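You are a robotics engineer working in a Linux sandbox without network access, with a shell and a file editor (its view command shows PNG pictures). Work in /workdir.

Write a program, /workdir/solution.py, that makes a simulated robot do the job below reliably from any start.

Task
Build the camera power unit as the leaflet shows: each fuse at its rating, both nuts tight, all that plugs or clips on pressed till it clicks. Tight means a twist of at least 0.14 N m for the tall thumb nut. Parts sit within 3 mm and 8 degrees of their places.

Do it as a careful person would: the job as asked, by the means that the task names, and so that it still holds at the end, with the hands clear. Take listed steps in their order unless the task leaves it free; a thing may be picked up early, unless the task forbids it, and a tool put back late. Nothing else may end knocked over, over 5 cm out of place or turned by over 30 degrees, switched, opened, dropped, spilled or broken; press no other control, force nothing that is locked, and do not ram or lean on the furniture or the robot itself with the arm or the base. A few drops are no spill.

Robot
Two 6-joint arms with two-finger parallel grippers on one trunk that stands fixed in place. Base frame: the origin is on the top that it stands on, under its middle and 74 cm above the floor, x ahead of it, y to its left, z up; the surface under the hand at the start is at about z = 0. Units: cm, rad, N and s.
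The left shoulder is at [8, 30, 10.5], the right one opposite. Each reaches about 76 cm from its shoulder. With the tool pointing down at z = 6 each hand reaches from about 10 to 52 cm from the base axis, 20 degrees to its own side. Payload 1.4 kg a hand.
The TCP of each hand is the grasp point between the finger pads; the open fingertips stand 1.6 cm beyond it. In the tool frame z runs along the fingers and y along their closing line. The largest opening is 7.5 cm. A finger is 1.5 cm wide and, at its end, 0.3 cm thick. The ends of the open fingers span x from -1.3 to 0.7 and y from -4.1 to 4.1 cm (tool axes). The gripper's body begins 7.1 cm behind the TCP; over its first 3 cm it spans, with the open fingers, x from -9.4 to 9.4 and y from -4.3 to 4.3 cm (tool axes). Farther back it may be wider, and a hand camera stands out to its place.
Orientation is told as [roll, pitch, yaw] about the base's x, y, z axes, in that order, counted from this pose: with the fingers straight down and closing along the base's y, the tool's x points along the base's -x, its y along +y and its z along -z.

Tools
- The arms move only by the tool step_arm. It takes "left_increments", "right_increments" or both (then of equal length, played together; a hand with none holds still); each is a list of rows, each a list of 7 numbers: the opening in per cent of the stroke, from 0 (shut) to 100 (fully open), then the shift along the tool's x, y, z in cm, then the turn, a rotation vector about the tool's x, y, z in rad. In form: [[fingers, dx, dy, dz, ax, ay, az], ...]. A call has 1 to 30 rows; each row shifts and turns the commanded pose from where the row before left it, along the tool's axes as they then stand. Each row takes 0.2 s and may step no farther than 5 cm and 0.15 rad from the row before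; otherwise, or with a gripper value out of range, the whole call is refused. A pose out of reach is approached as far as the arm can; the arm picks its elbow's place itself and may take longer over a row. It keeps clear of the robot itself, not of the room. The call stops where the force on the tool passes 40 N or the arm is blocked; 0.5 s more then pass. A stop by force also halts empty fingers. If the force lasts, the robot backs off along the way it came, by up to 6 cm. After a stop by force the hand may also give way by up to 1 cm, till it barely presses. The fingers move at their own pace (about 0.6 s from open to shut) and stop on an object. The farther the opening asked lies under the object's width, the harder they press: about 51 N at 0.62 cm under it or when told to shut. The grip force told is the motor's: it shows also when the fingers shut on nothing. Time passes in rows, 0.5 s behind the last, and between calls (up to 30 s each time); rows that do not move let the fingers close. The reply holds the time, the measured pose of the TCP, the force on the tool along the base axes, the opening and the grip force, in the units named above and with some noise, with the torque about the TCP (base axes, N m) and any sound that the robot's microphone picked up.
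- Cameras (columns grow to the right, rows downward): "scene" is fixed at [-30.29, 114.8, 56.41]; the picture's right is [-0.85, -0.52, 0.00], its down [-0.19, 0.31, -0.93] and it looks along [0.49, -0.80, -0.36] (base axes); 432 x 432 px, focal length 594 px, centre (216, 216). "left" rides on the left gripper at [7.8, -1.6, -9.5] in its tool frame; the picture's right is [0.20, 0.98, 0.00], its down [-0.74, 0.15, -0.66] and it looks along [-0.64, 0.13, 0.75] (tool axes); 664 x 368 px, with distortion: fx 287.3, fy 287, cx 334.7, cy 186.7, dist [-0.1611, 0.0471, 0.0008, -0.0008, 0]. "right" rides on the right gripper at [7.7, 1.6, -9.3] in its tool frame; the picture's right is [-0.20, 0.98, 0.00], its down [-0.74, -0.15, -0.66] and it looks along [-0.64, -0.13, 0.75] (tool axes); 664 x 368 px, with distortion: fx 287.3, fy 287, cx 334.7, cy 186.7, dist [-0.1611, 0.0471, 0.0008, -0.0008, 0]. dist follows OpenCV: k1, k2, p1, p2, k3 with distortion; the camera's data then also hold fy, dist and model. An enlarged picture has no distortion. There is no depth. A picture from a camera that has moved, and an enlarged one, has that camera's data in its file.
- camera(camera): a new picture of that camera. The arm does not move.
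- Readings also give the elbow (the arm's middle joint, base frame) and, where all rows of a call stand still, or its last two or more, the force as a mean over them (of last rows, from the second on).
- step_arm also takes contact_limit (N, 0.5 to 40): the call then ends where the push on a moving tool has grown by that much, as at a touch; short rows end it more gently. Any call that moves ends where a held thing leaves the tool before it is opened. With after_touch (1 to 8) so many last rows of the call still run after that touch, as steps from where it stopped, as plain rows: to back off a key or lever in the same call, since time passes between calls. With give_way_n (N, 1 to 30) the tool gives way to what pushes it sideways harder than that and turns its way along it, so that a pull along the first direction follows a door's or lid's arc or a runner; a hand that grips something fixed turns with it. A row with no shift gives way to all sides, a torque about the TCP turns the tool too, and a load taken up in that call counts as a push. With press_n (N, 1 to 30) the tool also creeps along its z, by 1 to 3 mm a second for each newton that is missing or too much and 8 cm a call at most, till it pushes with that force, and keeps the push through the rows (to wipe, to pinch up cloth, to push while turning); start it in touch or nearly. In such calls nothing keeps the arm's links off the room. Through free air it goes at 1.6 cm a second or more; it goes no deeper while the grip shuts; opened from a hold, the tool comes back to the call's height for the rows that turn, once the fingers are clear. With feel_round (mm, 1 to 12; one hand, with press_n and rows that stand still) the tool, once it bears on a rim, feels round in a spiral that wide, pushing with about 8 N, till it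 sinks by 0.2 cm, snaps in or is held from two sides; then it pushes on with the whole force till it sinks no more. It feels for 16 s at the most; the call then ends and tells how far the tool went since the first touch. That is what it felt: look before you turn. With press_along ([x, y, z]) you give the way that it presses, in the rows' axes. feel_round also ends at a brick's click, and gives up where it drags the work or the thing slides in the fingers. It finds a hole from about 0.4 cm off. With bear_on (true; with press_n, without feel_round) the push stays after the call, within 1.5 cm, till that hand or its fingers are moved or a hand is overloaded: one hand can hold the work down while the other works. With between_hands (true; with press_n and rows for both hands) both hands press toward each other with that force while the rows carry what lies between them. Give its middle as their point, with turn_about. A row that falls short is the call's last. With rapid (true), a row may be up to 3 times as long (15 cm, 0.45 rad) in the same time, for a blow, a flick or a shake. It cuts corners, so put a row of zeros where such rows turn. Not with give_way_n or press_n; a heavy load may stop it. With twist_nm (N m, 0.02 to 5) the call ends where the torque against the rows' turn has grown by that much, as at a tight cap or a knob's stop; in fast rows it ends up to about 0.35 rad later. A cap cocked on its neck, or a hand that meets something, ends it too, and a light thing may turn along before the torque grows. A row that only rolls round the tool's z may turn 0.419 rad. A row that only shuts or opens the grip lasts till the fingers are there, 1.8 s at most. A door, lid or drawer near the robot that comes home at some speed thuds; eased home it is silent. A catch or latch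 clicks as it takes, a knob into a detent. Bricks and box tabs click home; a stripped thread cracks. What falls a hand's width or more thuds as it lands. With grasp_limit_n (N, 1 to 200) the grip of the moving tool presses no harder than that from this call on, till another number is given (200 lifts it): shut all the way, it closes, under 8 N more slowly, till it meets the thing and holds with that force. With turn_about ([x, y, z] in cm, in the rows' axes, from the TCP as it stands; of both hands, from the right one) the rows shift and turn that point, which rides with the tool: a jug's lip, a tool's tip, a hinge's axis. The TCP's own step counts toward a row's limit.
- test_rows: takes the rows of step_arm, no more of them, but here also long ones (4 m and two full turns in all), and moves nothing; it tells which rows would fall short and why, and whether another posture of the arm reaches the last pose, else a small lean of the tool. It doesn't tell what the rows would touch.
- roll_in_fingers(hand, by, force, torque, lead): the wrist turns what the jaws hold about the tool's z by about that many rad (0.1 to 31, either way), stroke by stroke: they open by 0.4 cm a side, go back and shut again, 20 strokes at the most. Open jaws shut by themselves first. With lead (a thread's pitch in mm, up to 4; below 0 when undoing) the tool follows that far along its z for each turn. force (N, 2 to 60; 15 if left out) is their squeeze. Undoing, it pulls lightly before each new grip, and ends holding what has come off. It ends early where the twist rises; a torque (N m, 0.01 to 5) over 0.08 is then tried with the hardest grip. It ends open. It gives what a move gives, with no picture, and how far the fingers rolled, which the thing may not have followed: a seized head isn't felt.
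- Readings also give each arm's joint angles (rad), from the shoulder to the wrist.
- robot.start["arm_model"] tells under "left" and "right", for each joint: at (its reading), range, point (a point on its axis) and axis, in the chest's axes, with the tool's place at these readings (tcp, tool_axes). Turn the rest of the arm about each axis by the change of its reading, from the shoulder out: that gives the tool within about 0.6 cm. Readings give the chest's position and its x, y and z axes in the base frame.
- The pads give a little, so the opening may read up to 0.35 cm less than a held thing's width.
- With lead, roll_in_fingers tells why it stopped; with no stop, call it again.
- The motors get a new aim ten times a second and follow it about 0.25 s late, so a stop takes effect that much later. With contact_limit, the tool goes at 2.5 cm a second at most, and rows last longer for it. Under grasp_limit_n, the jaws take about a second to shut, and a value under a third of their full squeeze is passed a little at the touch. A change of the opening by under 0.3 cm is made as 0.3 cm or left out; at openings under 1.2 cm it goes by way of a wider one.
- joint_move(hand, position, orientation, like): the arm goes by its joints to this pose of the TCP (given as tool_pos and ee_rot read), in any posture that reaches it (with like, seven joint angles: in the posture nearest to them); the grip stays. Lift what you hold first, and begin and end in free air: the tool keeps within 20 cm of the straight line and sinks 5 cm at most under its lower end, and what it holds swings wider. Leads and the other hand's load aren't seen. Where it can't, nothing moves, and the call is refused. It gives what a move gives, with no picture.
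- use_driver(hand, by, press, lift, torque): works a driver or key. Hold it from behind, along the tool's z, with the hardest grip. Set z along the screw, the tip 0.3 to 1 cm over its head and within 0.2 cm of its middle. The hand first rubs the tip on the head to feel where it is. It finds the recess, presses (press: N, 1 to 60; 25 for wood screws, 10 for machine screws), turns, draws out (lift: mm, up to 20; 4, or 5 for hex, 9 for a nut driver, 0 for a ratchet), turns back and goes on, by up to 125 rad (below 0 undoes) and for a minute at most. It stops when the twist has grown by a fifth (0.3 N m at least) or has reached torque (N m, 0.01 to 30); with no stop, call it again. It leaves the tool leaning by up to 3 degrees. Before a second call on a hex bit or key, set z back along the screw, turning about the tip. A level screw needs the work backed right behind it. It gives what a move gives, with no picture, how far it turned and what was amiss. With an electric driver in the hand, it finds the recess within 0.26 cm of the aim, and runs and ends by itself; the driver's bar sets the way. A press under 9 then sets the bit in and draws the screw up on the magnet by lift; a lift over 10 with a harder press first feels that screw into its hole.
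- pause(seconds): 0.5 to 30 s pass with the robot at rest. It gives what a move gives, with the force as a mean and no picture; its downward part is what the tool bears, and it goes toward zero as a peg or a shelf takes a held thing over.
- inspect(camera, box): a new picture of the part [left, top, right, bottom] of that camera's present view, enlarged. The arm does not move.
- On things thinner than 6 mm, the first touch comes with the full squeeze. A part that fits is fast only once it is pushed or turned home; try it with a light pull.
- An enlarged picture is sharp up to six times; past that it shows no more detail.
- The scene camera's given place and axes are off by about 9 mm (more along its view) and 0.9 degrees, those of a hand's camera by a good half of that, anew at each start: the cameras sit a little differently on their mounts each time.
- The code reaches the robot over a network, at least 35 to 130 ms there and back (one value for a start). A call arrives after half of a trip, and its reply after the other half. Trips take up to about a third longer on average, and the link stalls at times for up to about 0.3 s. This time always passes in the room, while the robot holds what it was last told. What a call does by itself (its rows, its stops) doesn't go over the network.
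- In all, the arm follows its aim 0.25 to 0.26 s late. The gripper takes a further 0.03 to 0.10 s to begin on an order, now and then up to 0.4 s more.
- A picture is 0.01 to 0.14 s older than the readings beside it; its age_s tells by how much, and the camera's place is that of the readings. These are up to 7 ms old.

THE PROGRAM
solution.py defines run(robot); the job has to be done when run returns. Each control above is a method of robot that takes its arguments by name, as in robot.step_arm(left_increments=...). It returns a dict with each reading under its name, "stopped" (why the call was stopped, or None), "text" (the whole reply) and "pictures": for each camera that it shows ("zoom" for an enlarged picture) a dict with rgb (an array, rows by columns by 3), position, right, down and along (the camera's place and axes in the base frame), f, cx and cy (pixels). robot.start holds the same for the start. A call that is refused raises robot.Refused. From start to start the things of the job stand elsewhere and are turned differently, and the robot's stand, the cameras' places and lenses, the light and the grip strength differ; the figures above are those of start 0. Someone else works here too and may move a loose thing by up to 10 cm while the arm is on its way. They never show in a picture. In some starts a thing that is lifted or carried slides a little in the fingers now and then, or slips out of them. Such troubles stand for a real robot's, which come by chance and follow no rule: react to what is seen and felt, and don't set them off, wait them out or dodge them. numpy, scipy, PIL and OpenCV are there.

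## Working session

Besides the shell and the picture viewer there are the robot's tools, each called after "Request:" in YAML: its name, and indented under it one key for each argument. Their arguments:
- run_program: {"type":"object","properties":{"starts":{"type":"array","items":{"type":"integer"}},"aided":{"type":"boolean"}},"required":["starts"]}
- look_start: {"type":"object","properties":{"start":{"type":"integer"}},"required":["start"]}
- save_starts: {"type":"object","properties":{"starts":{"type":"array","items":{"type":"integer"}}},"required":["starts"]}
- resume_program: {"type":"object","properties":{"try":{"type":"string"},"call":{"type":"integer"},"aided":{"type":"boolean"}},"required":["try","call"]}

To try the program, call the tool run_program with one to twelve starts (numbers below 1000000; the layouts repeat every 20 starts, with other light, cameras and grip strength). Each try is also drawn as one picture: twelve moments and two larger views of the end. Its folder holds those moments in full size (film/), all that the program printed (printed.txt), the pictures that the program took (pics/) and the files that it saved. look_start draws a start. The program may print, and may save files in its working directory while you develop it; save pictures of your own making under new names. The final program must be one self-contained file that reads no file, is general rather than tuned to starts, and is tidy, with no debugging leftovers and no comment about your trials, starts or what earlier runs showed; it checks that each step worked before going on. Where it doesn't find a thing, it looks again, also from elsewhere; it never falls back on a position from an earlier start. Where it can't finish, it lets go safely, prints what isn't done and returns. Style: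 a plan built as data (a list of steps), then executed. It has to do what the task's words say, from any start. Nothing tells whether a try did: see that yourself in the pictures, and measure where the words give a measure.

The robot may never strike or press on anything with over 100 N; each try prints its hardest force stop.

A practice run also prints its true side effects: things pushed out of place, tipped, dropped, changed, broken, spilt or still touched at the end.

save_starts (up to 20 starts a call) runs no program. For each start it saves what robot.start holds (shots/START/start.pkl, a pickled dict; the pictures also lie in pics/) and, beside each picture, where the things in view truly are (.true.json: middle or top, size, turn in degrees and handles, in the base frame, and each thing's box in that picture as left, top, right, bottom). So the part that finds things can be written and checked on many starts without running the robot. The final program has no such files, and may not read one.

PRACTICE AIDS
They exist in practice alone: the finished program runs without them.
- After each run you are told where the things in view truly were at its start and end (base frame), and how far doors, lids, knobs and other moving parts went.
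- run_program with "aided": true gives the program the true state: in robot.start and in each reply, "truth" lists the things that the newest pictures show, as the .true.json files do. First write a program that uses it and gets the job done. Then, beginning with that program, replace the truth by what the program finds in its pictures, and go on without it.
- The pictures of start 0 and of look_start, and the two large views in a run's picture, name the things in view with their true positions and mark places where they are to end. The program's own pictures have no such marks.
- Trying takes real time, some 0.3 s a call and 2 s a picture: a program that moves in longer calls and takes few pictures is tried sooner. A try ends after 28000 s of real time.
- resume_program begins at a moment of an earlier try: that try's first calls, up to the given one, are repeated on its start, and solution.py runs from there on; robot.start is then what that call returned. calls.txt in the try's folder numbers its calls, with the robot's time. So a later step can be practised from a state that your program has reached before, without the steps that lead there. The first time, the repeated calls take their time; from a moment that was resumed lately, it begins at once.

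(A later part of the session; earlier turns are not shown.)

```bash
cd /workdir; cat dev/tools.py dev/kin.py dev/ex.py dev/build.py dev/sol.py dev/mont.py
```

```text
from sol import *
def campose(c):
    u,_,v=np.linalg.svd(np.c_[c['right'],c['down'],c['along']]);return pose(u@v,c['position'])
def draw(view,items,scene=(),scale=1,count=1500):
    im=np.clip(view.rgb,0,255).astype('u1')
    im=cv2.resize(im,None,fx=scale,fy=scale,interpolation=cv2.INTER_CUBIC)
    for i,(body,at) in enumerate(items):
        e=Edges(view,body,at,list(scene)+[x for j,x in enumerate(items) if j!=i],count)
        for p in (e.pixels+0.5)*scale-0.5:
            u,v=np.rint(p).astype(int)
            if 0<=v<im.shape[0] and 0<=u<im.shape[1]: im[v,u]=(255,0,255)
            if scale>=2: im[v:v+2,u:u+2]=(255,0,255)
    return im[::-1,::-1].copy()
def sheet(ims,out='/workdir/v/a.png',cols=3,labels=None,scale=1):
    if scale!=1: ims=[cv2.resize(i,None,fx=scale,fy=scale,interpolation=cv2.INTER_AREA) for i in ims]
    h=max(i.shape[0] for i in ims);w=max(i.shape[1] for i in ims)
    W=np.zeros((h*((len(ims)+cols-1)//cols),w*cols,3),'u1')
    for j,i in enumerate(ims):
        y,x=j//cols*h,j%cols*w
        W[y:y+i.shape[0],x:x+i.shape[1]]=i
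        if labels: cv2.putText(W,str(labels[j]),(x+3,y+14),0,0.45,(255,255,0))
    cv2.imwrite(out,W[...,::-1])
def calibrate(make,P,obs,free=None,iters=4,prior=0.3,count=700,wide=(2.5,1.5,1,0.7),verbose=True):
    """obs: list of dict(view, at, spread, scene). Joint fit of the model's numbers and the poses."""
    P=dict(P);P0=dict(P);free=free or list(P)
    for it in range(iters):
        body=make(P)
        dE=[]
        for k in free:
            b2=make({**P,k:P[k]+1e-3})
            dE.append((np.array([(q.corners[a],q.corners[b]) for p,q in zip(body.pieces,b2.pieces) for a,b,_,_ in p.edges])-body.ends)/1e-3)
        dE=np.array(dE);G=[]
        for o in obs:
            f=fit([o['view']],body,o['at'],o['spread'],o.get('scene',()));o['at']=f.at;o['support']=f.support
            o['spread']=spread_of(f.at,0.05,0.005,body.middle)
            e=Edges(o['view'],body,f.at,o.get('scene',()),count)
            if len(e.points)<10 or f.support<0.12: continue
            d=dE[:,e.edge];d=d[:,:,0]*(1-e.share[:,None])+d[:,:,1]*e.share[:,None]
            G.append((o,np.c_[(d*e.gradient).sum(2).T,e.jacobian],*e.search(1)))
        n=len(free);x=np.zeros(n+6*len(G));off=np.array([P[k]-P0[k] for k in free])
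        for w in (wide if it<iters-1 else (1,0.7,0.6,0.6)):
          for _ in range(2):
            H=np.zeros((len(x),len(x)));g=np.zeros(len(x));H[:n,:n]=np.eye(n)/prior**2;g[:n]=-(off+x[:n])/prior**2;rs=[]
            for i,(o,Jm,rating,place) in enumerate(G):
                ix=np.r_[:n,n+6*i:n+6*i+6]
                miss=place-(Jm@x[ix])[:,None];near=rating*np.exp(-miss**2/2/w**2);t=near.sum(1);wt=t/(t+.15)
                r=(near*miss).sum(1)/(t+1e-9)
                H[np.ix_(ix,ix)]+=(Jm.T*wt)@Jm;g[ix]+=Jm.T@(wt*r);rs.append(np.sqrt((wt*r*r).sum()/wt.sum()))
                H[ix[n:],ix[n:]]+=1
            x+=np.linalg.solve(H,g)
        for i,k in enumerate(free): P[k]+=x[i]
        for i,(o,*_) in enumerate(G): o['at']=nudged(o['at'],x[n+6*i:n+6*i+6])
        if verbose: print('iter',it,'rms',np.mean(rs).round(3),'support',np.round([o['support'] for o in obs],2))
    sd=np.sqrt(np.diag(np.linalg.inv(H)))[:n]
    if verbose: print('  '.join(f'{k}={P[k]:.3f}({s*1000:.0f})' for k,s in zip(free,sd)))
    return P
def loadpic(f):
    c=json.load(open(f[:-4]+'.json'));c['rgb']=cv2.imread(f)[...,::-1].copy();return c
def calibrate2(make,P,groups,free=None,iters=4,prior=0.1,count=700,wide=(2.5,1.5,1,0.7),pose_sd=(1,1,1,.2,.2,.2),pace=1):
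    """groups: list of dict(at, obs=[dict(view,arg,scene)]); one pose per group; make(P,arg)."""
    P=dict(P);P0=dict(P);free=free or list(P)
    for g in groups: g['at0']=g['at']
    for it in range(iters):
        cache={};G=[];last=it>=iters-2
        for gi,g in enumerate(groups):
          for o in g['obs']:
            a=o.get('arg')
            if a not in cache:
                body=make(P,a);dE=[]
                for k in free:
                    b2=make({**P,k:P[k]+1e-3},a)
                    dE.append((np.array([(q.corners[i],q.corners[j]) for p,q in zip(body.pieces,b2.pieces) for i,j,_,_ in p.edges])-body.ends)/1e-3)
                cache[a]=body,np.array(dE)
            body,dE=cache[a]
            e=Edges(o['view'],body,g['at'],o.get('scene',()),count)
            if len(e.points)<10: continue
            d=dE[:,e.edge];d=d[:,:,0]*(1-e.share[:,None])+d[:,:,1]*e.share[:,None]
            G.append((gi,np.c_[(d*e.gradient).sum(2).T,e.jacobian],*e.search(1 if last else pace)))
        n=len(free);x=np.zeros(n+6*len(groups));off=np.r_[[P[k]-P0[k] for k in free],np.concatenate([step_between(g['at0'],g['at']) for g in groups])]
        pr=1/np.r_[np.full(n,prior),np.concatenate([g.get('sd',pose_sd) for g in groups])]**2
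        for w in (wide if not last else (1.5,1,0.7,0.6)):
          for _ in range(2):
            H=np.diag(pr);gr=-(off+x)*pr;rs=[];su=[]
            for i,Jm,rating,place in G:
                ix=np.r_[:n,n+6*i:n+6*i+6]
                miss=place-(Jm@x[ix])[:,None];near=rating*np.exp(-miss**2/2/w**2);t=near.sum(1);wt=t/(t+.15)/(w/0.6)**2*0.3
                r=(near*miss).sum(1)/(t+1e-9)
                H[np.ix_(ix,ix)]+=(Jm.T*wt)@Jm;gr[ix]+=Jm.T@(wt*r);rs.append(np.sqrt((wt*r*r).sum()/(wt.sum()+1e-9)));su.append((rating*np.exp(-miss**2/2)).max(1).mean())
            x+=np.linalg.solve(H,gr)
        for i,k in enumerate(free): P[k]+=x[i]
        for i,g in enumerate(groups): g['at']=nudged(g['at'],x[n+6*i:n+6*i+6])
    print('rms',np.mean(rs).round(3),'support',np.round(su,2))
    sd=np.sqrt(np.diag(np.linalg.inv(H)))[:n]
    print('  '.join(f'{k}={P[k]:.3f}({s*1000:.0f})' for k,s in zip(free,sd)))
    return P
class NS:
    def __init__(s,P): s.__dict__.update(P)
import numpy as np, cv2
from scipy.spatial.transform import Rotation as Rot
R0=np.diag([-1.,1,-1])
def rv2R(v): return cv2.Rodrigues(np.asarray(v,float))[0]
def R2rv(R): return Rot.from_matrix(R).as_rotvec()
def T(R=np.eye(3),p=(0,0,0)):
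    M=np.eye(4);M[:3,:3]=R;M[:3,3]=p;return M
def inv(M): return T(M[:3,:3].T,-M[:3,:3].T@M[:3,3])
def rpy(r,p,y): return Rot.from_euler('xyz',[r,p,y]).as_matrix()@R0
def pose(r,h): return T(rpy(*r[h+'_ee_rot']),r[h+'_tool_pos'])
J=[0,1,3,4,5,6]
class Kin:
    def __init__(s,start,h):
        m=start['arm_model'][h];c=np.array(start['chest position'])
        s.at=np.array(m['at'])[J];s.rng=np.array(m['range'])[J]
        s.pt=np.array(m['point'])[J]+c;s.ax=np.array(m['axis'])[J];s.ax/=np.linalg.norm(s.ax,axis=1)[:,None]
        u,_,v=np.linalg.svd(np.array(m['tool_axes']).T)
        s.tool=T(u@v,np.array(m['tcp'])+c)
    def fk(s,q,full=False):
        M=np.eye(4);P=[];A=[]
        for i in range(6):
            P.append(M[:3,:3]@s.pt[i]+M[:3,3]);A.append(M[:3,:3]@s.ax[i])
            R=rv2R(s.ax[i]*(q[i]-s.at[i]));M=M@T(R,s.pt[i]-R@s.pt[i])
        M=M@s.tool
        return (M,np.array(P),np.array(A)) if full else M
    def ik(s,G,q=None,n=60):
        q=s.at.copy() if q is None else np.array(q,float)
        for _ in range(n):
            M,P,A=s.fk(q,True)
            e=np.r_[G[:3,3]-M[:3,3],20*R2rv(G[:3,:3]@M[:3,:3].T)]
            if np.abs(e).max()<0.005: return q
            Jm=np.vstack([np.cross(A,M[:3,3]-P).T,20*A.T])
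            d=np.linalg.solve(Jm.T@Jm+0.5*np.eye(6),Jm.T@e)
            q=q+d/max(1,np.abs(d).max()/0.4)
        return None
    def margin(s,q): return -9 if q is None else np.minimum(q-s.rng[:,0],s.rng[:,1]-q).min()
from kin import *
import pickle
np.set_printoptions(precision=2,suppress=True,linewidth=200)
class Ex:
    def __init__(s,robot):
        s.robot=robot;s.r=robot.start
        st=robot.start if 'arm_model' in robot.start else pickle.load(open('/workdir/shots/4/start.pkl','rb'))
        s.K={h:Kin(st,h) for h in ('left','right')}
        s.cmd={h:pose(s.r,h) for h in ('left','right')};s.g={h:100 for h in s.cmd}
    def q(s,h): return np.array(s.r[h+'_joint angles'])[J]
    def go(s,h,G,g=None,**kw):
        if g is not None: s.g[h]=g
        K=s.K[h];q0=K.ik(s.cmd[h],s.q(h));q1=K.ik(G,s.q(h))
        if K.margin(q1)<0: print('UNREACHABLE',h,G[:3,3]);return s.r
        A=s.cmd[h]
        n=int(max(np.linalg.norm(G[:3,3]-A[:3,3])/2.5,np.linalg.norm(R2rv(A[:3,:3].T@G[:3,:3]))/0.1,np.abs(q1-q0).max()/0.1))+1
        rows=[]
        for i in range(1,n+1):
            B=K.fk(q0+(q1-q0)*i/n);D=inv(A)@B;A=B
            rows.append([s.g[h],*map(float,D[:3,3]),*map(float,R2rv(D[:3,:3]))])
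        s.cmd[h]=A
        for i in range(0,n,30):
            s.r=s.robot.step_arm(**{h+'_increments':rows[i:i+30]},**kw)
        D=inv(G)@pose(s.r,h)
        print(h,G[:3,3],'err',D[:3,3],np.degrees(R2rv(D[:3,:3])),s.r['stopped'],[l for l in s.r['text'].split('\n') if 'reach' in l])
        return s.r
    def cam(s,h):
        s.c=s.robot.camera(camera=h);return s.c['pictures'][h]
    def zoom(s,h,c,pt,w):
        d=np.array(pt)-c['position']
        x,y=d@c['right']/(d@c['along']),d@c['down']/(d@c['along'])
        r2=x*x+y*y;k=1+c['dist'][0]*r2+c['dist'][1]*r2*r2
        u,v=c['cx']+c['f']*x*k,c['cy']+c['f']*y*k
        u=np.clip(u,w,664-w);v=np.clip(v,w*.55,368-w*.55)
        return s.robot.inspect(camera=h,box=[int(u-w),int(v-w*.55),int(u+w),int(v+w*.55)])['pictures']['zoom']
    def zoomd(s,h,c,pt,size):
        d=np.linalg.norm(np.array(pt)-c['position'])
        return s.zoom(h,c,pt,max(40,min(300,c['f']*size/d)))
    def look(s,h,pt,dist,elev,az,tries=True):
        """put the camera at dist from pt, looking along azimuth az, elev below the horizon"""
        K=s.K[h]
        c=np.array([7.8,-1.6 if h=='left' else 1.6,-9.5])
        v=np.array([np.cos(az)*np.cos(elev),np.sin(az)*np.cos(elev),-np.sin(elev)])
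        for dp in (0.35,0.5,0.2,0.0):
            R=rpy(0,elev-dp-0.85,az)
            G=T(R,np.array(pt)-dist*v-R@c)
            if G[2,3]>7 and K.margin(K.ik(G))>0.02:
                s.go(h,G);return True
        print('no view',pt,dist,elev,az);return False
import glob,sys
def source(skip=()):
    return '\n\n'.join(open(f).read() for f in sorted(glob.glob('/workdir/src/*.py')) if not any(s in f for s in skip))
if __name__=='__main__':
    extra=''.join('\n\n'+open(f).read() for f in sys.argv[1:])
    open('/workdir/solution.py','w').write(source()+extra)
import glob as _g
for _f in sorted(_g.glob('/workdir/src/*.py')):
    exec(compile(open(_f).read(),_f,'exec'),globals())
import pickle,json,sys,time
np.set_printoptions(precision=3,suppress=True,linewidth=200)
import sys
from PIL import Image, ImageDraw
def mont(files,out,cols=2,rot=True,scale=1):
    ims=[Image.open(f).convert('RGB') for f in files]
    w=int(max(i.width for i in ims)*scale);h=int(max(i.height for i in ims)*scale)
    W=Image.new('RGB',(w*cols,h*((len(ims)+cols-1)//cols)))
    for j,(im,f) in enumerate(zip(ims,files)):
        if rot: im=im.rotate(180)
        if scale!=1: im=im.resize((int(im.width*scale),int(im.height*scale)),Image.LANCZOS)
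        ImageDraw.Draw(im).text((3,3),f.split('/')[-1],fill=(255,0,255))
        W.paste(im,((j%cols)*w,(j//cols)*h))
    W.save(out)
if __name__=='__main__':
    mont(sys.argv[5:],sys.argv[1],int(sys.argv[2]),bool(int(sys.argv[3])),float(sys.argv[4]))
```

```bash
cd /workdir; cat dev/cal_chassis3.py dev/cal_finger.py dev/armerr.py; cat dev/cal_chassis2.py | head -60
```

```text
from cal_chassis import *
import glob
P,O=pickle.load(open('chassis2.pkl','rb'))
P.update(floor=1.5,bx=0,by=-9.5,ba=10.5,bb=5.1,bc=9.85,be=4.45,bl=0.09,fl=.09,tl=.09,rl=.09,ml=.09,fc=.21,fe=1.55,tc=.87,te=1.59,rc=2.29,re=1.69,mc=.88,me=1.89,sy0=10.3,sy1=0.3,sr=0.22,sx=5.2,sz=2.8)
D=pickle.load(open('/workdir/runs/009_start4/cal.pkl','rb'))
C=shift(36.5,-2,0);board=(Body([prism(BLUE,rect(27,72,2.5,0),0,0.9)]),C)
body=make(P);obs=[]
for d in D:
    v=View(d['pics'][0],campose(d['pics'][0]))
    f=max((fit([v],body,C,spread_of(C,0.6,0.035),[board]) for _ in range(2)),key=lambda f:f.support)
    obs.append(dict(view=View(d['pics'][1],campose(d['pics'][1])),at=f.at,spread=spread_of(f.at,0.1,0.005),scene=[board],d=d,full=v))
n=len(obs)
for fn in sorted(glob.glob('/workdir/runs/006_start4/pics/0[23]*.png'))[1:]:
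    c=loadpic(fn);v=View(c,campose(c))
    if 'dist' in c: f=max((fit([v],body,C,spread_of(C,0.6,0.035),[board]) for _ in range(3)),key=lambda f:f.support)
    elif '020' not in fn: obs.append(dict(view=v,at=f.at,spread=spread_of(f.at,0.05,0.003),scene=[board]))
for o,pts in ((obs[n],[(153,213),(149,166)]),(obs[n+1],[(230,140),(231,93)])):
    v=View.__new__(View);v.__dict__.update(o['view'].__dict__);v.at=inv(fit([o['view']],body,o['at'],o['spread']).at)@v.at
    b=v.on_level(np.array([663,369])-pts[0],1.5);print('stud',b,[v.on_level(np.array([663,369])-pts[1],z) for z in (2.6,2.8)])
    P['sx']=b[0];P['sy0' if b[1]>5 else 'sy1']=b[1]
free=[k for k in P if k not in('fd','fy','fx','bl','fl','tl','rl','ml','sr')]
P=calibrate(make,P,obs,free,iters=5,wide=(2,1.5,1,0.7),prior=0.1,count=1200);body=make(P)
sheet([draw(o['view'],[(body,o['at'])],count=4000) for o in obs[n:]],'/workdir/v/b.png')
R=[]
for o in obs[:n]:
    f=fit([o['full']],body,o['at'],spread_of(o['at'],0.05,0.003),[board],count=1000)
    R.append(step_between(o['at'],f.at))
print(np.mean(R,0),np.std(R,0))
pickle.dump((P,[(o['d']['h'],o['d']['r'],o['view'].at,o['at']) for o in obs[:n]]),open('/workdir/dev/chassis3.pkl','wb'))
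from tools import *
import kin
DARK=(85,85,90)
def make(P,gap):
    p=NS(P);L=[]
    for s in (1,-1):
        def lev(xf,xb,yi,yf,yb): return np.array([(xf,s*(gap/2+yi)),(xb,s*(gap/2+yi)),(xb,s*(gap/2+yb)),(xf,s*(gap/2+yf))])
        a=(lev(p.f0,p.b0,p.i0,p.t0,p.t0),p.z0);b=(lev(p.f1,p.b1,p.i0,p.t1,0.3),p.z1);c=(lev(p.f2,p.b2,p.i2,p.t2,0.6),-4.5)
        L+=[loft(DARK,a,b),loft(DARK,b,c)]
    return Body(L)
P=dict(f0=0.7,b0=-0.5,i0=0,t0=0.22,z0=1.6,f1=0.7,b1=-1.9,t1=0.6,z1=-0.5,f2=0.7,b2=-4.8,i2=0.25,t2=2.0)
st=pickle.load(open('/workdir/shots/4/start.pkl','rb'))
D,F=pickle.load(open('/workdir/runs/010_start4/fr.pkl','rb'))
def tipcorner(v,s):
    pass
if __name__=='__main__':
    groups=[]
    for h in ('left','right'):
        M0=inv(kin.pose(st,h))@campose(st['pictures'][h])
        obs=[dict(view=View(f['pics'][1],M0),arg=f['r'][h+'_finger_gap']) for f in F if f['h']==h]
        o=obs[1]
        f=max((fit([o['view']],make(P,o['arg']),EYE,spread_of(EYE,0.5,0.005)) for _ in range(6)),key=lambda f:f.support);print(f.support,f.at[:3,3])
        groups.append(dict(at=f.at,obs=obs,sd=(1,1,1,.01,.01,.01)))
    P=calibrate2(make,P,groups,[k for k in P if k not in ('z0','f0')],iters=9,prior=0.5,wide=(10,6,4,2),pace=2)
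    for g in groups: print(step_between(EYE,g['at']))
    sheet([draw(o['view'],[(make(P,o['arg']),g['at'])],count=4000) for g in groups for o in g['obs']],cols=2)
from tools import *
import kin
P,O=pickle.load(open('chassis3.pkl','rb'))
st=pickle.load(open('/workdir/shots/4/start.pkl','rb'))
C=shift(36.5,-2,0)
for h in ('left','right'):
    K=kin.Kin(st,h);M0=inv(kin.pose(st,h))@campose(st['pictures'][h]);print(M0)
    S=[(np.array(r[h+'_joint angles'])[kin.J],cam,C@inv(at)@cam,r) for hh,r,cam,at in O if hh==h]
    S=[(K.ik(cam@inv(M0),q),cam,true,r) for q,cam,true,r in S]
    for q,cam,true,r in S:
        qt=K.ik(true@inv(M0),q);print(q,np.degrees(qt-q),(true@inv(M0))[:3,3]-(cam@inv(M0))[:3,3])
    def res(x,mode):
        out=[]
        for q,cam,true,r in S:
            M,Pp,A=K.fk(q,True)
            g=np.array([np.cross(M[:3,3]-Pp[i],[0,0,-1])@A[i] for i in range(6)])/30
            d=step_between(K.fk(q+x[:6]+(x[12:18]*g if mode>0 else 0))@nudged(M0,x[6:12]),nudged(EYE,x[18:]*(mode>1))@true)
            out+=list(d*[1,1,1,20,20,20])
        return np.r_[out,x*0.01]
    for mode in (0,1,2):
        r=least_squares(res,np.zeros(24),args=(mode,));e=r.fun[:-24].reshape(-1,6)
        print(h,mode,'rms',e.std(0),'off',np.degrees(r.x[:6]),'mount',r.x[6:9],np.degrees(r.x[9:12]),'flex',np.degrees(r.x[12:18]),'base',r.x[18:21],np.degrees(r.x[21:]))
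from cal_chassis import *
import glob
P,O=pickle.load(open('chassis.pkl','rb'))
P.update(cx=17,cy=26,fd=3.4,fy=10.2,ty=10.2,fx=-2,tx=-5.8,fl=0.07,fc=0.24,fe=1.6,tl=0.07,tc=0.92,te=1.64,rl=0.07,rc=2.34,re=1.74,ml=0.07,mc=0.84,me=1.84,ma=1.4,mb=2.4,floor=1.3,
  bx=0,by=-9.5,ba=10.65,bb=5.25,bc=9.8,be=4.4,bl=0.07,zl=0.07,zc=0.36,sy0=10.6,sy1=0.6,sr=0.23,sx=4.9,sz=2.6,mz=2.3,bz=2.3)
D=pickle.load(open('/workdir/runs/009_start4/cal.pkl','rb'))
C=shift(36.5,-2,0);board=(Body([prism(BLUE,rect(27,72,2.5,0),0,0.9)]),C)
body=make(P);obs=[]
for d in D:
    v=View(d['pics'][0],campose(d['pics'][0]))
    f=max((fit([v],body,C,spread_of(C,0.6,0.035),[board]) for _ in range(2)),key=lambda f:f.support)
    obs.append(dict(view=View(d['pics'][1],campose(d['pics'][1])),at=f.at,spread=spread_of(f.at,0.1,0.005),scene=[board],d=d,full=v))
n=len(obs)
for fn in sorted(glob.glob('/workdir/runs/006_start4/pics/0[23]*.png'))[1:]:
    c=loadpic(fn);v=View(c,campose(c))
    if 'dist' in c: f=max((fit([v],body,C,spread_of(C,0.6,0.035),[board]) for _ in range(3)),key=lambda f:f.support)
    elif '020' not in fn: obs.append(dict(view=v,at=f.at,spread=spread_of(f.at,0.05,0.003),scene=[board]))
free=[k for k in P if k not in('fd','fy','fx')]
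P=calibrate(make,P,obs,free,iters=5,wide=(5,3,2,1,0.7),prior=0.1,count=1200);body=make(P)
sheet([draw(o['view'],[(body,o['at'])],count=4000) for o in obs[n:]],'/workdir/v/b.png')
R=[]
for o in obs[:n]:
    f=fit([o['full']],body,o['at'],spread_of(o['at'],0.05,0.003),[board],count=1000)
    R.append(step_between(o['at'],f.at))
print(np.mean(R,0),np.std(R,0))
pickle.dump((P,[(o['d']['h'],o['d']['r'],o['view'].at,o['at']) for o in obs[:n]]),open('/workdir/dev/chassis2.pkl','wb'))
```

```bash
cd /workdir; ls shots/4 shots/4/pics; cat shots/4/pics/000_scene.true.json | python3 -c "
import json,sys
d=json.load(sys.stdin)
for t in (d if isinstance(d,list) else d.get('things',d)): print(json.dumps(t))
"; ls runs/007_start4/pics | head -80; python3 -c "
import pickle
s=pickle.load(open('shots/4/start.pkl','rb'))
print(s.keys()); print(s['arm_model'])"
```

```text
shots/4:
pics
start.pkl

shots/4/pics:
000_left.json
000_left.png
000_left.true.json
000_right.json
000_right.png
000_right.true.json
000_scene.json
000_scene.png
000_scene.true.json
{"name": "supply module", "centre": [48.1, 23.0, 2.3], "size": [11.9, 5.1, 2.8], "yaw": -178.0, "tilt": 0, "foot_top_z": [0.9, 3.7], "box": [105, 160, 132, 206]}
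{"name": "standby block battery", "centre": [45.5, -22.0, 3.5], "size": [4.3, 9.7, 5.2], "yaw": -90.0, "tilt": 0, "foot_top_z": [0.9, 6.1], "box": [280, 107, 315, 156]}
{"name": "purple blade fuse", "centre": [36.0, 21.0, 1.9], "size": [1.9, 0.6, 1.9], "yaw": -90.0, "tilt": 0, "foot_top_z": [1.0, 2.9], "box": [133, 223, 142, 229]}
{"name": "terminal block", "centre": [20.0, 6.3, 0.6], "size": [1.6, 1.2, 2.3], "yaw": -133.0, "tilt": 90, "foot_top_z": [0.0, 1.3], "box": [217, 265, 227, 278]}
{"name": "red blade fuse", "centre": [36.9, 32.4, 1.2], "size": [1.9, 0.6, 1.9], "yaw": -82.0, "tilt": 88, "foot_top_z": [0.9, 1.5]}
{"name": "terminal block", "centre": [18.5, 10.9, 0.6], "size": [1.6, 1.2, 2.3], "yaw": -7.0, "tilt": 90, "foot_top_z": [0.0, 1.3], "box": [199, 279, 211, 289]}
{"name": "grey blade fuse", "centre": [32.5, 13.3, 1.2], "size": [1.9, 0.6, 1.9], "yaw": 158.0, "tilt": 88, "foot_top_z": [0.9, 1.5], "box": [171, 226, 179, 235]}
{"name": "terminal block", "centre": [24.4, 23.8, 0.9], "size": [1.6, 1.2, 2.3], "yaw": 81.0, "tilt": 58, "foot_top_z": [-0.3, 2.1], "box": [137, 273, 146, 285]}
{"name": "orange blade fuse", "centre": [36.0, 25.5, 1.9], "size": [1.9, 0.6, 1.9], "yaw": -90.0, "tilt": 0, "foot_top_z": [1.0, 2.9], "box": [114, 229, 123, 235]}
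{"name": "terminal block", "centre": [46.1, 16.0, 1.5], "size": [1.6, 1.2, 2.3], "yaw": -27.0, "tilt": 90, "foot_top_z": [0.9, 2.2], "box": [141, 178, 152, 186]}
{"name": "fuse guard", "centre": [29.0, -27.5, 2.4], "size": [13.0, 1.5, 2.9], "yaw": -90.0, "tilt": 0, "foot_top_z": [0.9, 3.8], "box": [317, 173, 374, 200]}
{"name": "plug-in relay", "centre": [31.2, -18.3, 2.0], "size": [2.2, 2.8, 4.0], "yaw": -85.0, "tilt": 90, "foot_top_z": [0.9, 3.1], "box": [295, 181, 316, 200]}
{"name": "round buzzer", "centre": [41.6, -30.3, 1.9], "size": [2.1, 2.1, 2.0], "yaw": 35.0, "tilt": 0, "foot_top_z": [0.9, 2.9], "box": [329, 132, 339, 142]}
{"name": "tamper contact", "centre": [41.7, -43.8, 0.6], "size": [2.8, 1.2, 2.3], "yaw": -93.0, "tilt": 90, "foot_top_z": [0.0, 1.2], "box": [376, 119, 390, 130]}
{"name": "tall thumb nut", "centre": [49.8, 6.4, 1.8], "size": [2.2, 2.2, 3.9], "yaw": 13.0, "tilt": 80, "foot_top_z": [0.4, 3.3], "box": [174, 148, 188, 164]}
{"name": "tall thumb nut", "centre": [39.4, 17.7, 1.8], "size": [2.2, 2.2, 3.9], "yaw": -87.0, "tilt": 80, "foot_top_z": [0.4, 3.3], "box": [138, 204, 156, 216]}
000_left.json
000_left.png
000_right.json
000_right.png
000_scene.json
000_scene.png
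003_left.json
003_left.png
004_zoom.json
004_zoom.png
005_zoom.json
005_zoom.png
006_zoom.json
006_zoom.png
007_left.json
007_left.png
008_zoom.json
008_zoom.png
009_zoom.json
009_zoom.png
010_zoom.json
010_zoom.png
015_right.json
015_right.png
016_zoom.json
016_zoom.png
017_zoom.json
017_zoom.png
018_zoom.json
018_zoom.png
dict_keys(['stopped', 'text', 'time_s', 'left_tool_pos', 'left_ee_rot', 'left_ft_force', 'left_ft_torque', 'left_finger_gap', 'left_gripper_force', 'left_joint angles', 'left_elbow', 'right_tool_pos', 'right_ee_rot', 'right_ft_force', 'right_ft_torque', 'right_finger_gap', 'right_gripper_force', 'right_joint angles', 'right_elbow', 'chest position', 'chest axes', 'pictures', 'arm_model'])
{'left': {'at': [0.00663, 0.45117, 0.0, 1.33046, 1.38841, 1.56888, 0.0089], 'range': [[-2.58309, 3.01942], [-1.53589, 2.05949], [0.0, 0.0], [0.03491, 3.05433], [-1.53589, 1.53589], [0.03491, 3.10669], [-2.05949, 2.05949]], 'point': [[6.0, 30.0, -4.09], [8.0, 29.98, 0.0], [8.0, 29.98, 0.0], [19.51, 29.91, 23.76], [44.72, 29.74, 24.5], [48.46, 29.72, 16.99], [44.41, 29.74, 13.58]], 'axis': [[0.0, 0.0, -1.0], [0.0067, 1.0, 0.0], [0.0, 0.0, 0.0], [0.0067, 1.0, 0.0], [0.0067, 1.0, 0.0], [0.9996, -0.0066, -0.0284], [0.0284, 0.0017, 0.9996]], 'slides': [False, False, False, False, False, False, False], 'tcp': [39.64, 29.71, 0.61], 'tool_axes': [[-0.9996, -0.0022, 0.0284], [-0.0022, 1.0, -0.0017], [-0.0284, -0.0017, -0.9996]]}, 'right': {'at': [0.00663, 0.46408, 0.0, 1.28055, 1.43501, 1.56329, 0.00785], 'range': [[-2.58309, 3.01942], [-1.53589, 2.05949], [0.0, 0.0], [0.03491, 3.05433], [-1.53589, 1.53589], [0.03491, 3.10669], [-2.05949, 2.05949]], 'point': [[6.0, -30.0, -4.09], [8.0, -29.98, 0.0], [8.0, -29.98, 0.0], [19.82, -29.91, 23.61], [44.99, -29.74, 25.28], [48.65, -29.72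, 17.74], [44.57, -29.72, 14.36]], 'axis': [[0.0, 0.0, 1.0], [-0.0066, 1.0, 0.0], [0.0, 0.0, 0.0], [-0.0066, 1.0, 0.0], [-0.0066, 1.0, 0.0], [-0.9993, -0.0066, 0.0381], [-0.0381, 0.0073, -0.9992]], 'slides': [False, False, False, False, False, False, False], 'tcp': [39.67, -29.62, 1.44], 'tool_axes': [[-0.9993, 0.0012, 0.0381], [0.0015, 1.0, 0.0072], [-0.0381, 0.0073, -0.9992]]}}
```

View /workdir/start0/pics/000_scene.png

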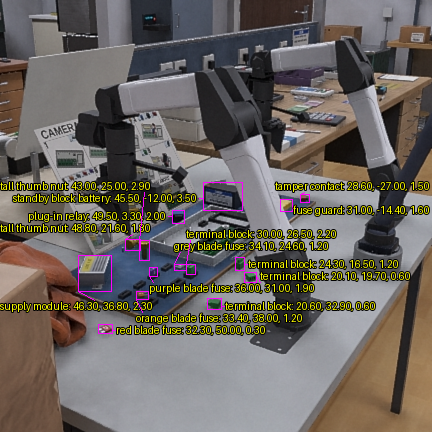

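```bash
cd /workdir; python3 dev/mont.py v/a.png 2 1 1 runs/007_start4/pics/00[4568]_zoom.png runs/007_start4/pics/009_zoom.png runs/007_start4/pics/010_zoom.png runs/007_start4/pics/01[78]_zoom.png
```

```text
(no output)
```

View /workdir/v/a.png

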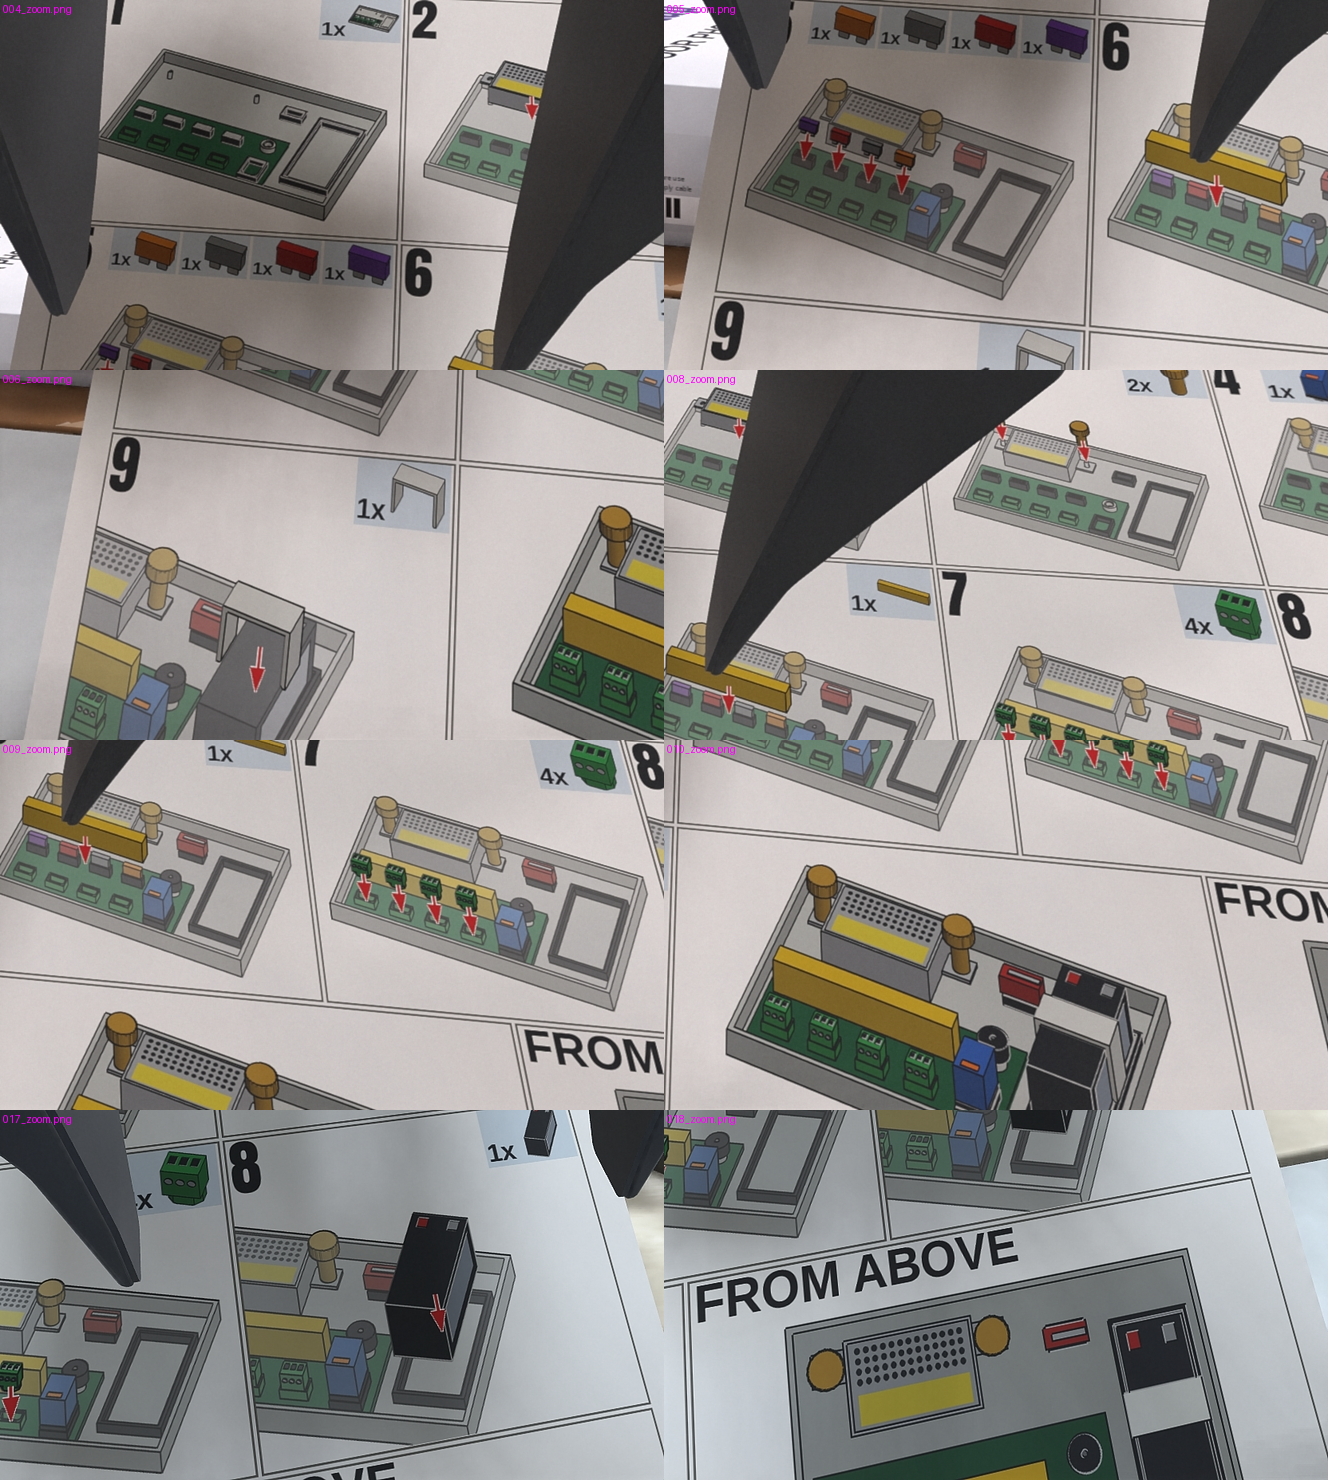

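```bash
cd /workdir; cat > dev/poses.py <<'E'
import json,glob,collections
D=collections.defaultdict(list)
for s in range(20):
    seen={}
    for f in glob.glob(f'shots/{s}/pics/*.true.json'):
        d=json.load(open(f))
        for t in (d if isinstance(d,list) else d.get('things',d)): seen[(t['name'],tuple(t['centre']))]=t
    for t in seen.values():
        n=t['name'];n='fuse' if 'blade' in n else n
        z=t.get('foot_top_z',[0,0])
        D[n].append(f"{s}:({t['centre'][0]:.0f},{t['centre'][1]:.0f})t{t.get('tilt')}h{z[1]-z[0]:.1f}")
for n,l in D.items(): print(n,len(l),' '.join(l));print()
E
python3 dev/poses.py
```

```text
supply module 20 0:(46,37)t0h2.8 1:(47,27)t0h2.8 2:(39,28)t0h2.8 3:(53,27)t7h4.4 4:(48,23)t0h2.8 5:(44,29)t0h2.8 6:(54,28)t15h4.1 7:(50,31)t0h2.8 8:(46,32)t0h2.8 9:(49,32)t0h2.8 10:(45,28)t0h2.8 11:(36,24)t0h2.8 12:(44,32)t7h4.4 13:(50,29)t0h2.8 14:(42,30)t0h2.8 15:(50,27)t0h2.8 16:(52,27)t0h2.8 17:(42,30)t0h2.8 18:(46,30)t0h2.8 19:(45,31)t0h2.8

standby block battery 20 0:(46,-12)t0h5.2 1:(46,-22)t0h5.2 2:(40,-17)t0h5.2 3:(46,-22)t0h5.2 4:(46,-22)t0h5.2 5:(40,-22)t0h5.2 6:(46,-22)t0h5.2 7:(48,-19)t0h5.2 8:(49,-22)t0h5.2 9:(48,-18)t0h5.2 10:(40,-22)t0h5.2 11:(40,-22)t0h5.2 12:(33,-17)t0h5.2 13:(46,-22)t0h5.2 14:(40,-17)t0h5.2 15:(47,-22)t0h5.2 16:(46,-22)t0h5.2 17:(40,-17)t0h5.2 18:(42,-22)t0h5.2 19:(46,-22)t0h5.2

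fuse 61 0:(36,31)t0h1.9 0:(32,50)t88h0.6 0:(34,25)t88h0.6 0:(33,38)t88h0.6 1:(27,18)t88h0.6 1:(38,26)t88h0.6 1:(39,15)t88h0.6 1:(26,24)t88h0.6 2:(27,26)t88h0.6 2:(31,35)t0h1.9 2:(31,30)t0h1.9 3:(26,19)t88h0.6 3:(37,37)t88h0.6 3:(36,16)t0h1.9 3:(28,25)t88h0.6 4:(36,21)t0h1.9 4:(37,32)t88h0.6 4:(32,13)t88h0.6 4:(36,26)t0h1.9 5:(28,29)t88h0.6 5:(34,17)t88h0.6 5:(29,26)t88h0.6 6:(28,23)t88h0.6 6:(35,34)t88h0.6 6:(40,19)t88h0.6 6:(37,28)t88h0.6 7:(33,25)t88h0.6 7:(38,36)t88h0.6 7:(33,22)t88h0.6 7:(36,30)t0h1.9 8:(36,21)t0h1.9 8:(36,30)t0h1.9 8:(33,17)t88h0.6 8:(36,26)t0h1.9 9:(38,28)t88h0.6 9:(36,35)t0h1.9 9:(36,22)t0h1.9 9:(33,30)t88h0.6 10:(31,16)t0h1.9 12:(20,26)t0h1.8 12:(23,37)t88h0.6 13:(34,30)t88h0.6 13:(33,15)t88h0.6 13:(36,26)t0h1.9 14:(28,28)t88h0.6 14:(31,35)t0h1.9 14:(28,24)t88h0.6 14:(31,30)t0h1.9 15:(26,19)t88h0.6 15:(36,30)t0h1.9 15:(36,26)t0h1.9 16:(36,30)t0h1.9 16:(34,27)t88h0.6 18:(33,22)t88h0.6 18:(36,30)t0h1.9 18:(32,18)t88h0.6 18:(26,25)t88h0.6 19:(26,22)t88h0.6 19:(35,28)t88h0.6 19:(40,18)t88h0.6 19:(34,24)t88h0.6

terminal block 70 0:(20,20)t90h1.3 0:(24,16)t180h2.3 0:(21,33)t90h1.3 0:(30,26)t0h2.3 1:(32,40)t90h1.3 1:(32,14)t90h1.3 2:(15,17)t90h1.3 2:(20,13)t99h2.2 2:(17,9)t90h1.3 2:(44,-1)t90h1.3 3:(13,14)t90h1.3 3:(18,13)t90h1.3 3:(38,22)t90h1.3 3:(48,4)t90h1.3 4:(20,6)t90h1.3 4:(18,11)t90h1.3 4:(24,24)t58h2.4 4:(46,16)t90h1.3 5:(13,12)t90h1.3 5:(42,-2)t90h1.3 6:(31,34)t90h1.3 6:(19,7)t90h1.3 7:(33,33)t90h1.3 7:(20,15)t90h1.3 7:(16,27)t90h1.3 7:(50,15)t90h1.3 8:(16,12)t90h1.3 8:(20,14)t90h1.3 8:(27,17)t90h1.3 8:(51,4)t90h1.3 9:(30,38)t90h1.3 9:(19,18)t90h1.3 9:(19,10)t90h1.3 9:(41,18)t90h1.3 10:(14,6)t90h1.3 10:(16,12)t90h1.3 11:(21,23)t90h1.3 11:(13,8)t90h1.3 11:(14,16)t90h1.3 11:(44,9)t90h1.3 12:(23,25)t90h1.3 12:(10,16)t90h1.3 12:(17,22)t90h1.3 12:(38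,-4)t90h1.3 13:(34,38)t90h1.3 13:(16,13)t90h1.3 13:(51,10)t90h1.3 14:(6,15)t90h1.3 14:(21,21)t90h1.3 14:(45,12)t90h1.3 15:(22,13)t90h1.3 15:(26,0)t90h1.3 15:(32,28)t90h1.3 15:(30,16)t0h2.3 16:(26,16)t90h1.3 16:(22,1)t90h1.3 16:(33,33)t90h1.3 16:(41,19)t90h1.3 17:(21,12)t90h1.3 17:(13,18)t90h1.3 17:(18,24)t90h1.3 17:(44,-1)t90h1.3 18:(8,10)t90h1.3 18:(20,8)t90h1.3 18:(15,9)t90h1.3 18:(30,14)t90h1.3 19:(34,31)t90h1.3 19:(14,9)t90h1.3 19:(19,2)t90h1.3 19:(50,-4)t90h1.3

fuse guard 20 0:(31,-14)t90h1.5 1:(42,-36)t90h1.5 2:(25,-27)t90h1.5 3:(42,-38)t90h1.5 4:(29,-28)t0h2.9 5:(22,-33)t90h1.5 6:(29,-41)t93h2.7 7:(28,-32)t90h1.5 8:(29,-26)t90h1.5 9:(29,-35)t90h1.5 10:(25,-24)t90h1.5 11:(23,-38)t90h3.2 12:(21,-35)t90h2.9 13:(29,-28)t0h2.9 14:(26,-21)t90h1.5 15:(38,-36)t90h1.5 16:(29,-28)t0h2.9 17:(25,-29)t90h1.5 18:(29,-28)t0h2.9 19:(29,-38)t90h1.5

plug-in relay 19 0:(50,3)t90h2.2 1:(35,-24)t90h2.2 2:(30,-16)t0h4.0 3:(36,-20)t0h4.0 4:(31,-18)t90h2.2 5:(45,-10)t90h2.2 6:(49,-17)t90h2.2 7:(32,-16)t90h2.2 8:(51,-11)t90h2.2 9:(50,-2)t90h2.2 10:(45,-8)t90h2.2 11:(27,-21)t90h2.2 13:(36,-20)t0h4.0 14:(43,0)t90h2.2 15:(32,-21)t90h2.2 16:(48,-14)t90h2.2 17:(45,-7)t90h2.2 18:(36,-20)t0h4.0 19:(50,-12)t90h2.2

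round buzzer 20 0:(43,-23)t0h2.0 1:(29,-26)t0h2.0 2:(34,-27)t0h2.0 3:(42,-32)t0h2.0 4:(42,-30)t0h2.0 5:(30,-24)t90h2.5 6:(33,-30)t90h2.5 7:(32,-35)t90h2.9 8:(40,-40)t90h2.9 9:(42,-36)t138h3.3 10:(36,-40)t0h2.0 11:(34,-41)t0h2.0 12:(35,-32)t0h2.0 13:(44,-31)t0h2.0 14:(39,-32)t0h2.0 15:(39,-26)t0h2.0 16:(26,-33)t0h2.0 17:(36,-30)t0h2.0 18:(35,-40)t90h2.9 19:(39,-32)t0h2.0

tamper contact 20 0:(29,-27)t90h1.2 1:(32,-42)t90h1.2 2:(38,-22)t90h1.2 3:(30,-44)t90h1.2 4:(42,-44)t90h1.2 5:(38,-38)t90h1.2 6:(39,-35)t90h1.2 7:(43,-30)t90h1.2 8:(26,-43)t90h1.2 9:(43,-38)t90h1.2 10:(35,-28)t90h1.2 11:(36,-35)t90h1.2 12:(28,-32)t90h1.2 13:(33,-36)t90h1.2 14:(36,-26)t90h1.2 15:(43,-42)t90h1.2 16:(34,-41)t90h1.2 17:(33,-39)t90h1.2 18:(42,-33)t90h1.2 19:(28,-28)t90h1.2

tall thumb nut 40 0:(49,22)t80h2.9 0:(43,25)t0h3.9 1:(47,12)t80h2.9 1:(43,15)t0h3.9 2:(44,10)t80h2.9 2:(38,20)t0h3.9 3:(49,15)t0h3.9 3:(42,16)t80h2.9 4:(50,6)t80h2.9 4:(39,18)t80h2.9 5:(43,8)t80h3.7 5:(40,18)t80h3.3 6:(50,14)t80h3.3 6:(45,16)t80h3.7 7:(49,20)t0h3.9 7:(42,22)t80h2.9 8:(48,2)t80h2.9 8:(46,16)t80h2.9 9:(50,22)t80h2.9 9:(41,23)t80h2.9 10:(44,15)t0h3.9 10:(35,17)t80h2.9 11:(44,15)t0h3.9 11:(38,15)t0h3.9 12:(39,20)t0h3.9 12:(33,20)t0h3.9 13:(49,15)t0h3.9 13:(38,16)t80h2.9 14:(43,18)t80h2.9 14:(38,20)t0h3.9 15:(50,9)t80h2.9 15:(43,15)t0h3.9 16:(49,15)t0h3.9 16:(43,15)t0h3.9 17:(45,7)t80h2.9 17:(40,22)t80h2.9 18:(50,12)t80h2.9 18:(42,15)t80h2.9 19:(48,18)t80h2.9 19:(43,15)t0h3.9

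battery clip 12 1:(52,-38)t90h3.6 2:(46,-29)t90h2.4 5:(48,-37)t104h3.5 6:(48,-30)t90h2.4 10:(45,-38)t86h3.7 11:(47,-32)t83h3.8 12:(39,-28)t90h2.4 13:(47,-37)t90h2.4 14:(46,-33)t90h3.3 15:(51,-38)t85h3.7 16:(49,-34)t90h2.4 17:(45,-28)t90h2.4

orange t-shirt 9 1:(46,47)tNoneh0.0 5:(41,47)tNoneh0.0 6:(46,47)tNoneh0.0 10:(41,47)tNoneh0.0 11:(41,47)tNoneh0.0 12:(36,52)tNoneh0.0 13:(46,47)tNoneh0.0 16:(46,47)tNoneh0.0 17:(41,52)tNoneh0.0

blue job board 4 5:(34,-2)t0h2.1 10:(34,-2)t0h2.1 11:(34,-2)t0h2.1 17:(34,3)t0h2.1

power unit chassis 3 10:(32,-2)t0h2.4 11:(32,-2)t0h2.4 17:(32,3)t0h2.4

power unit leaflet 2 10:(58,-2)t0h26.5 12:(53,3)t0h26.5
```

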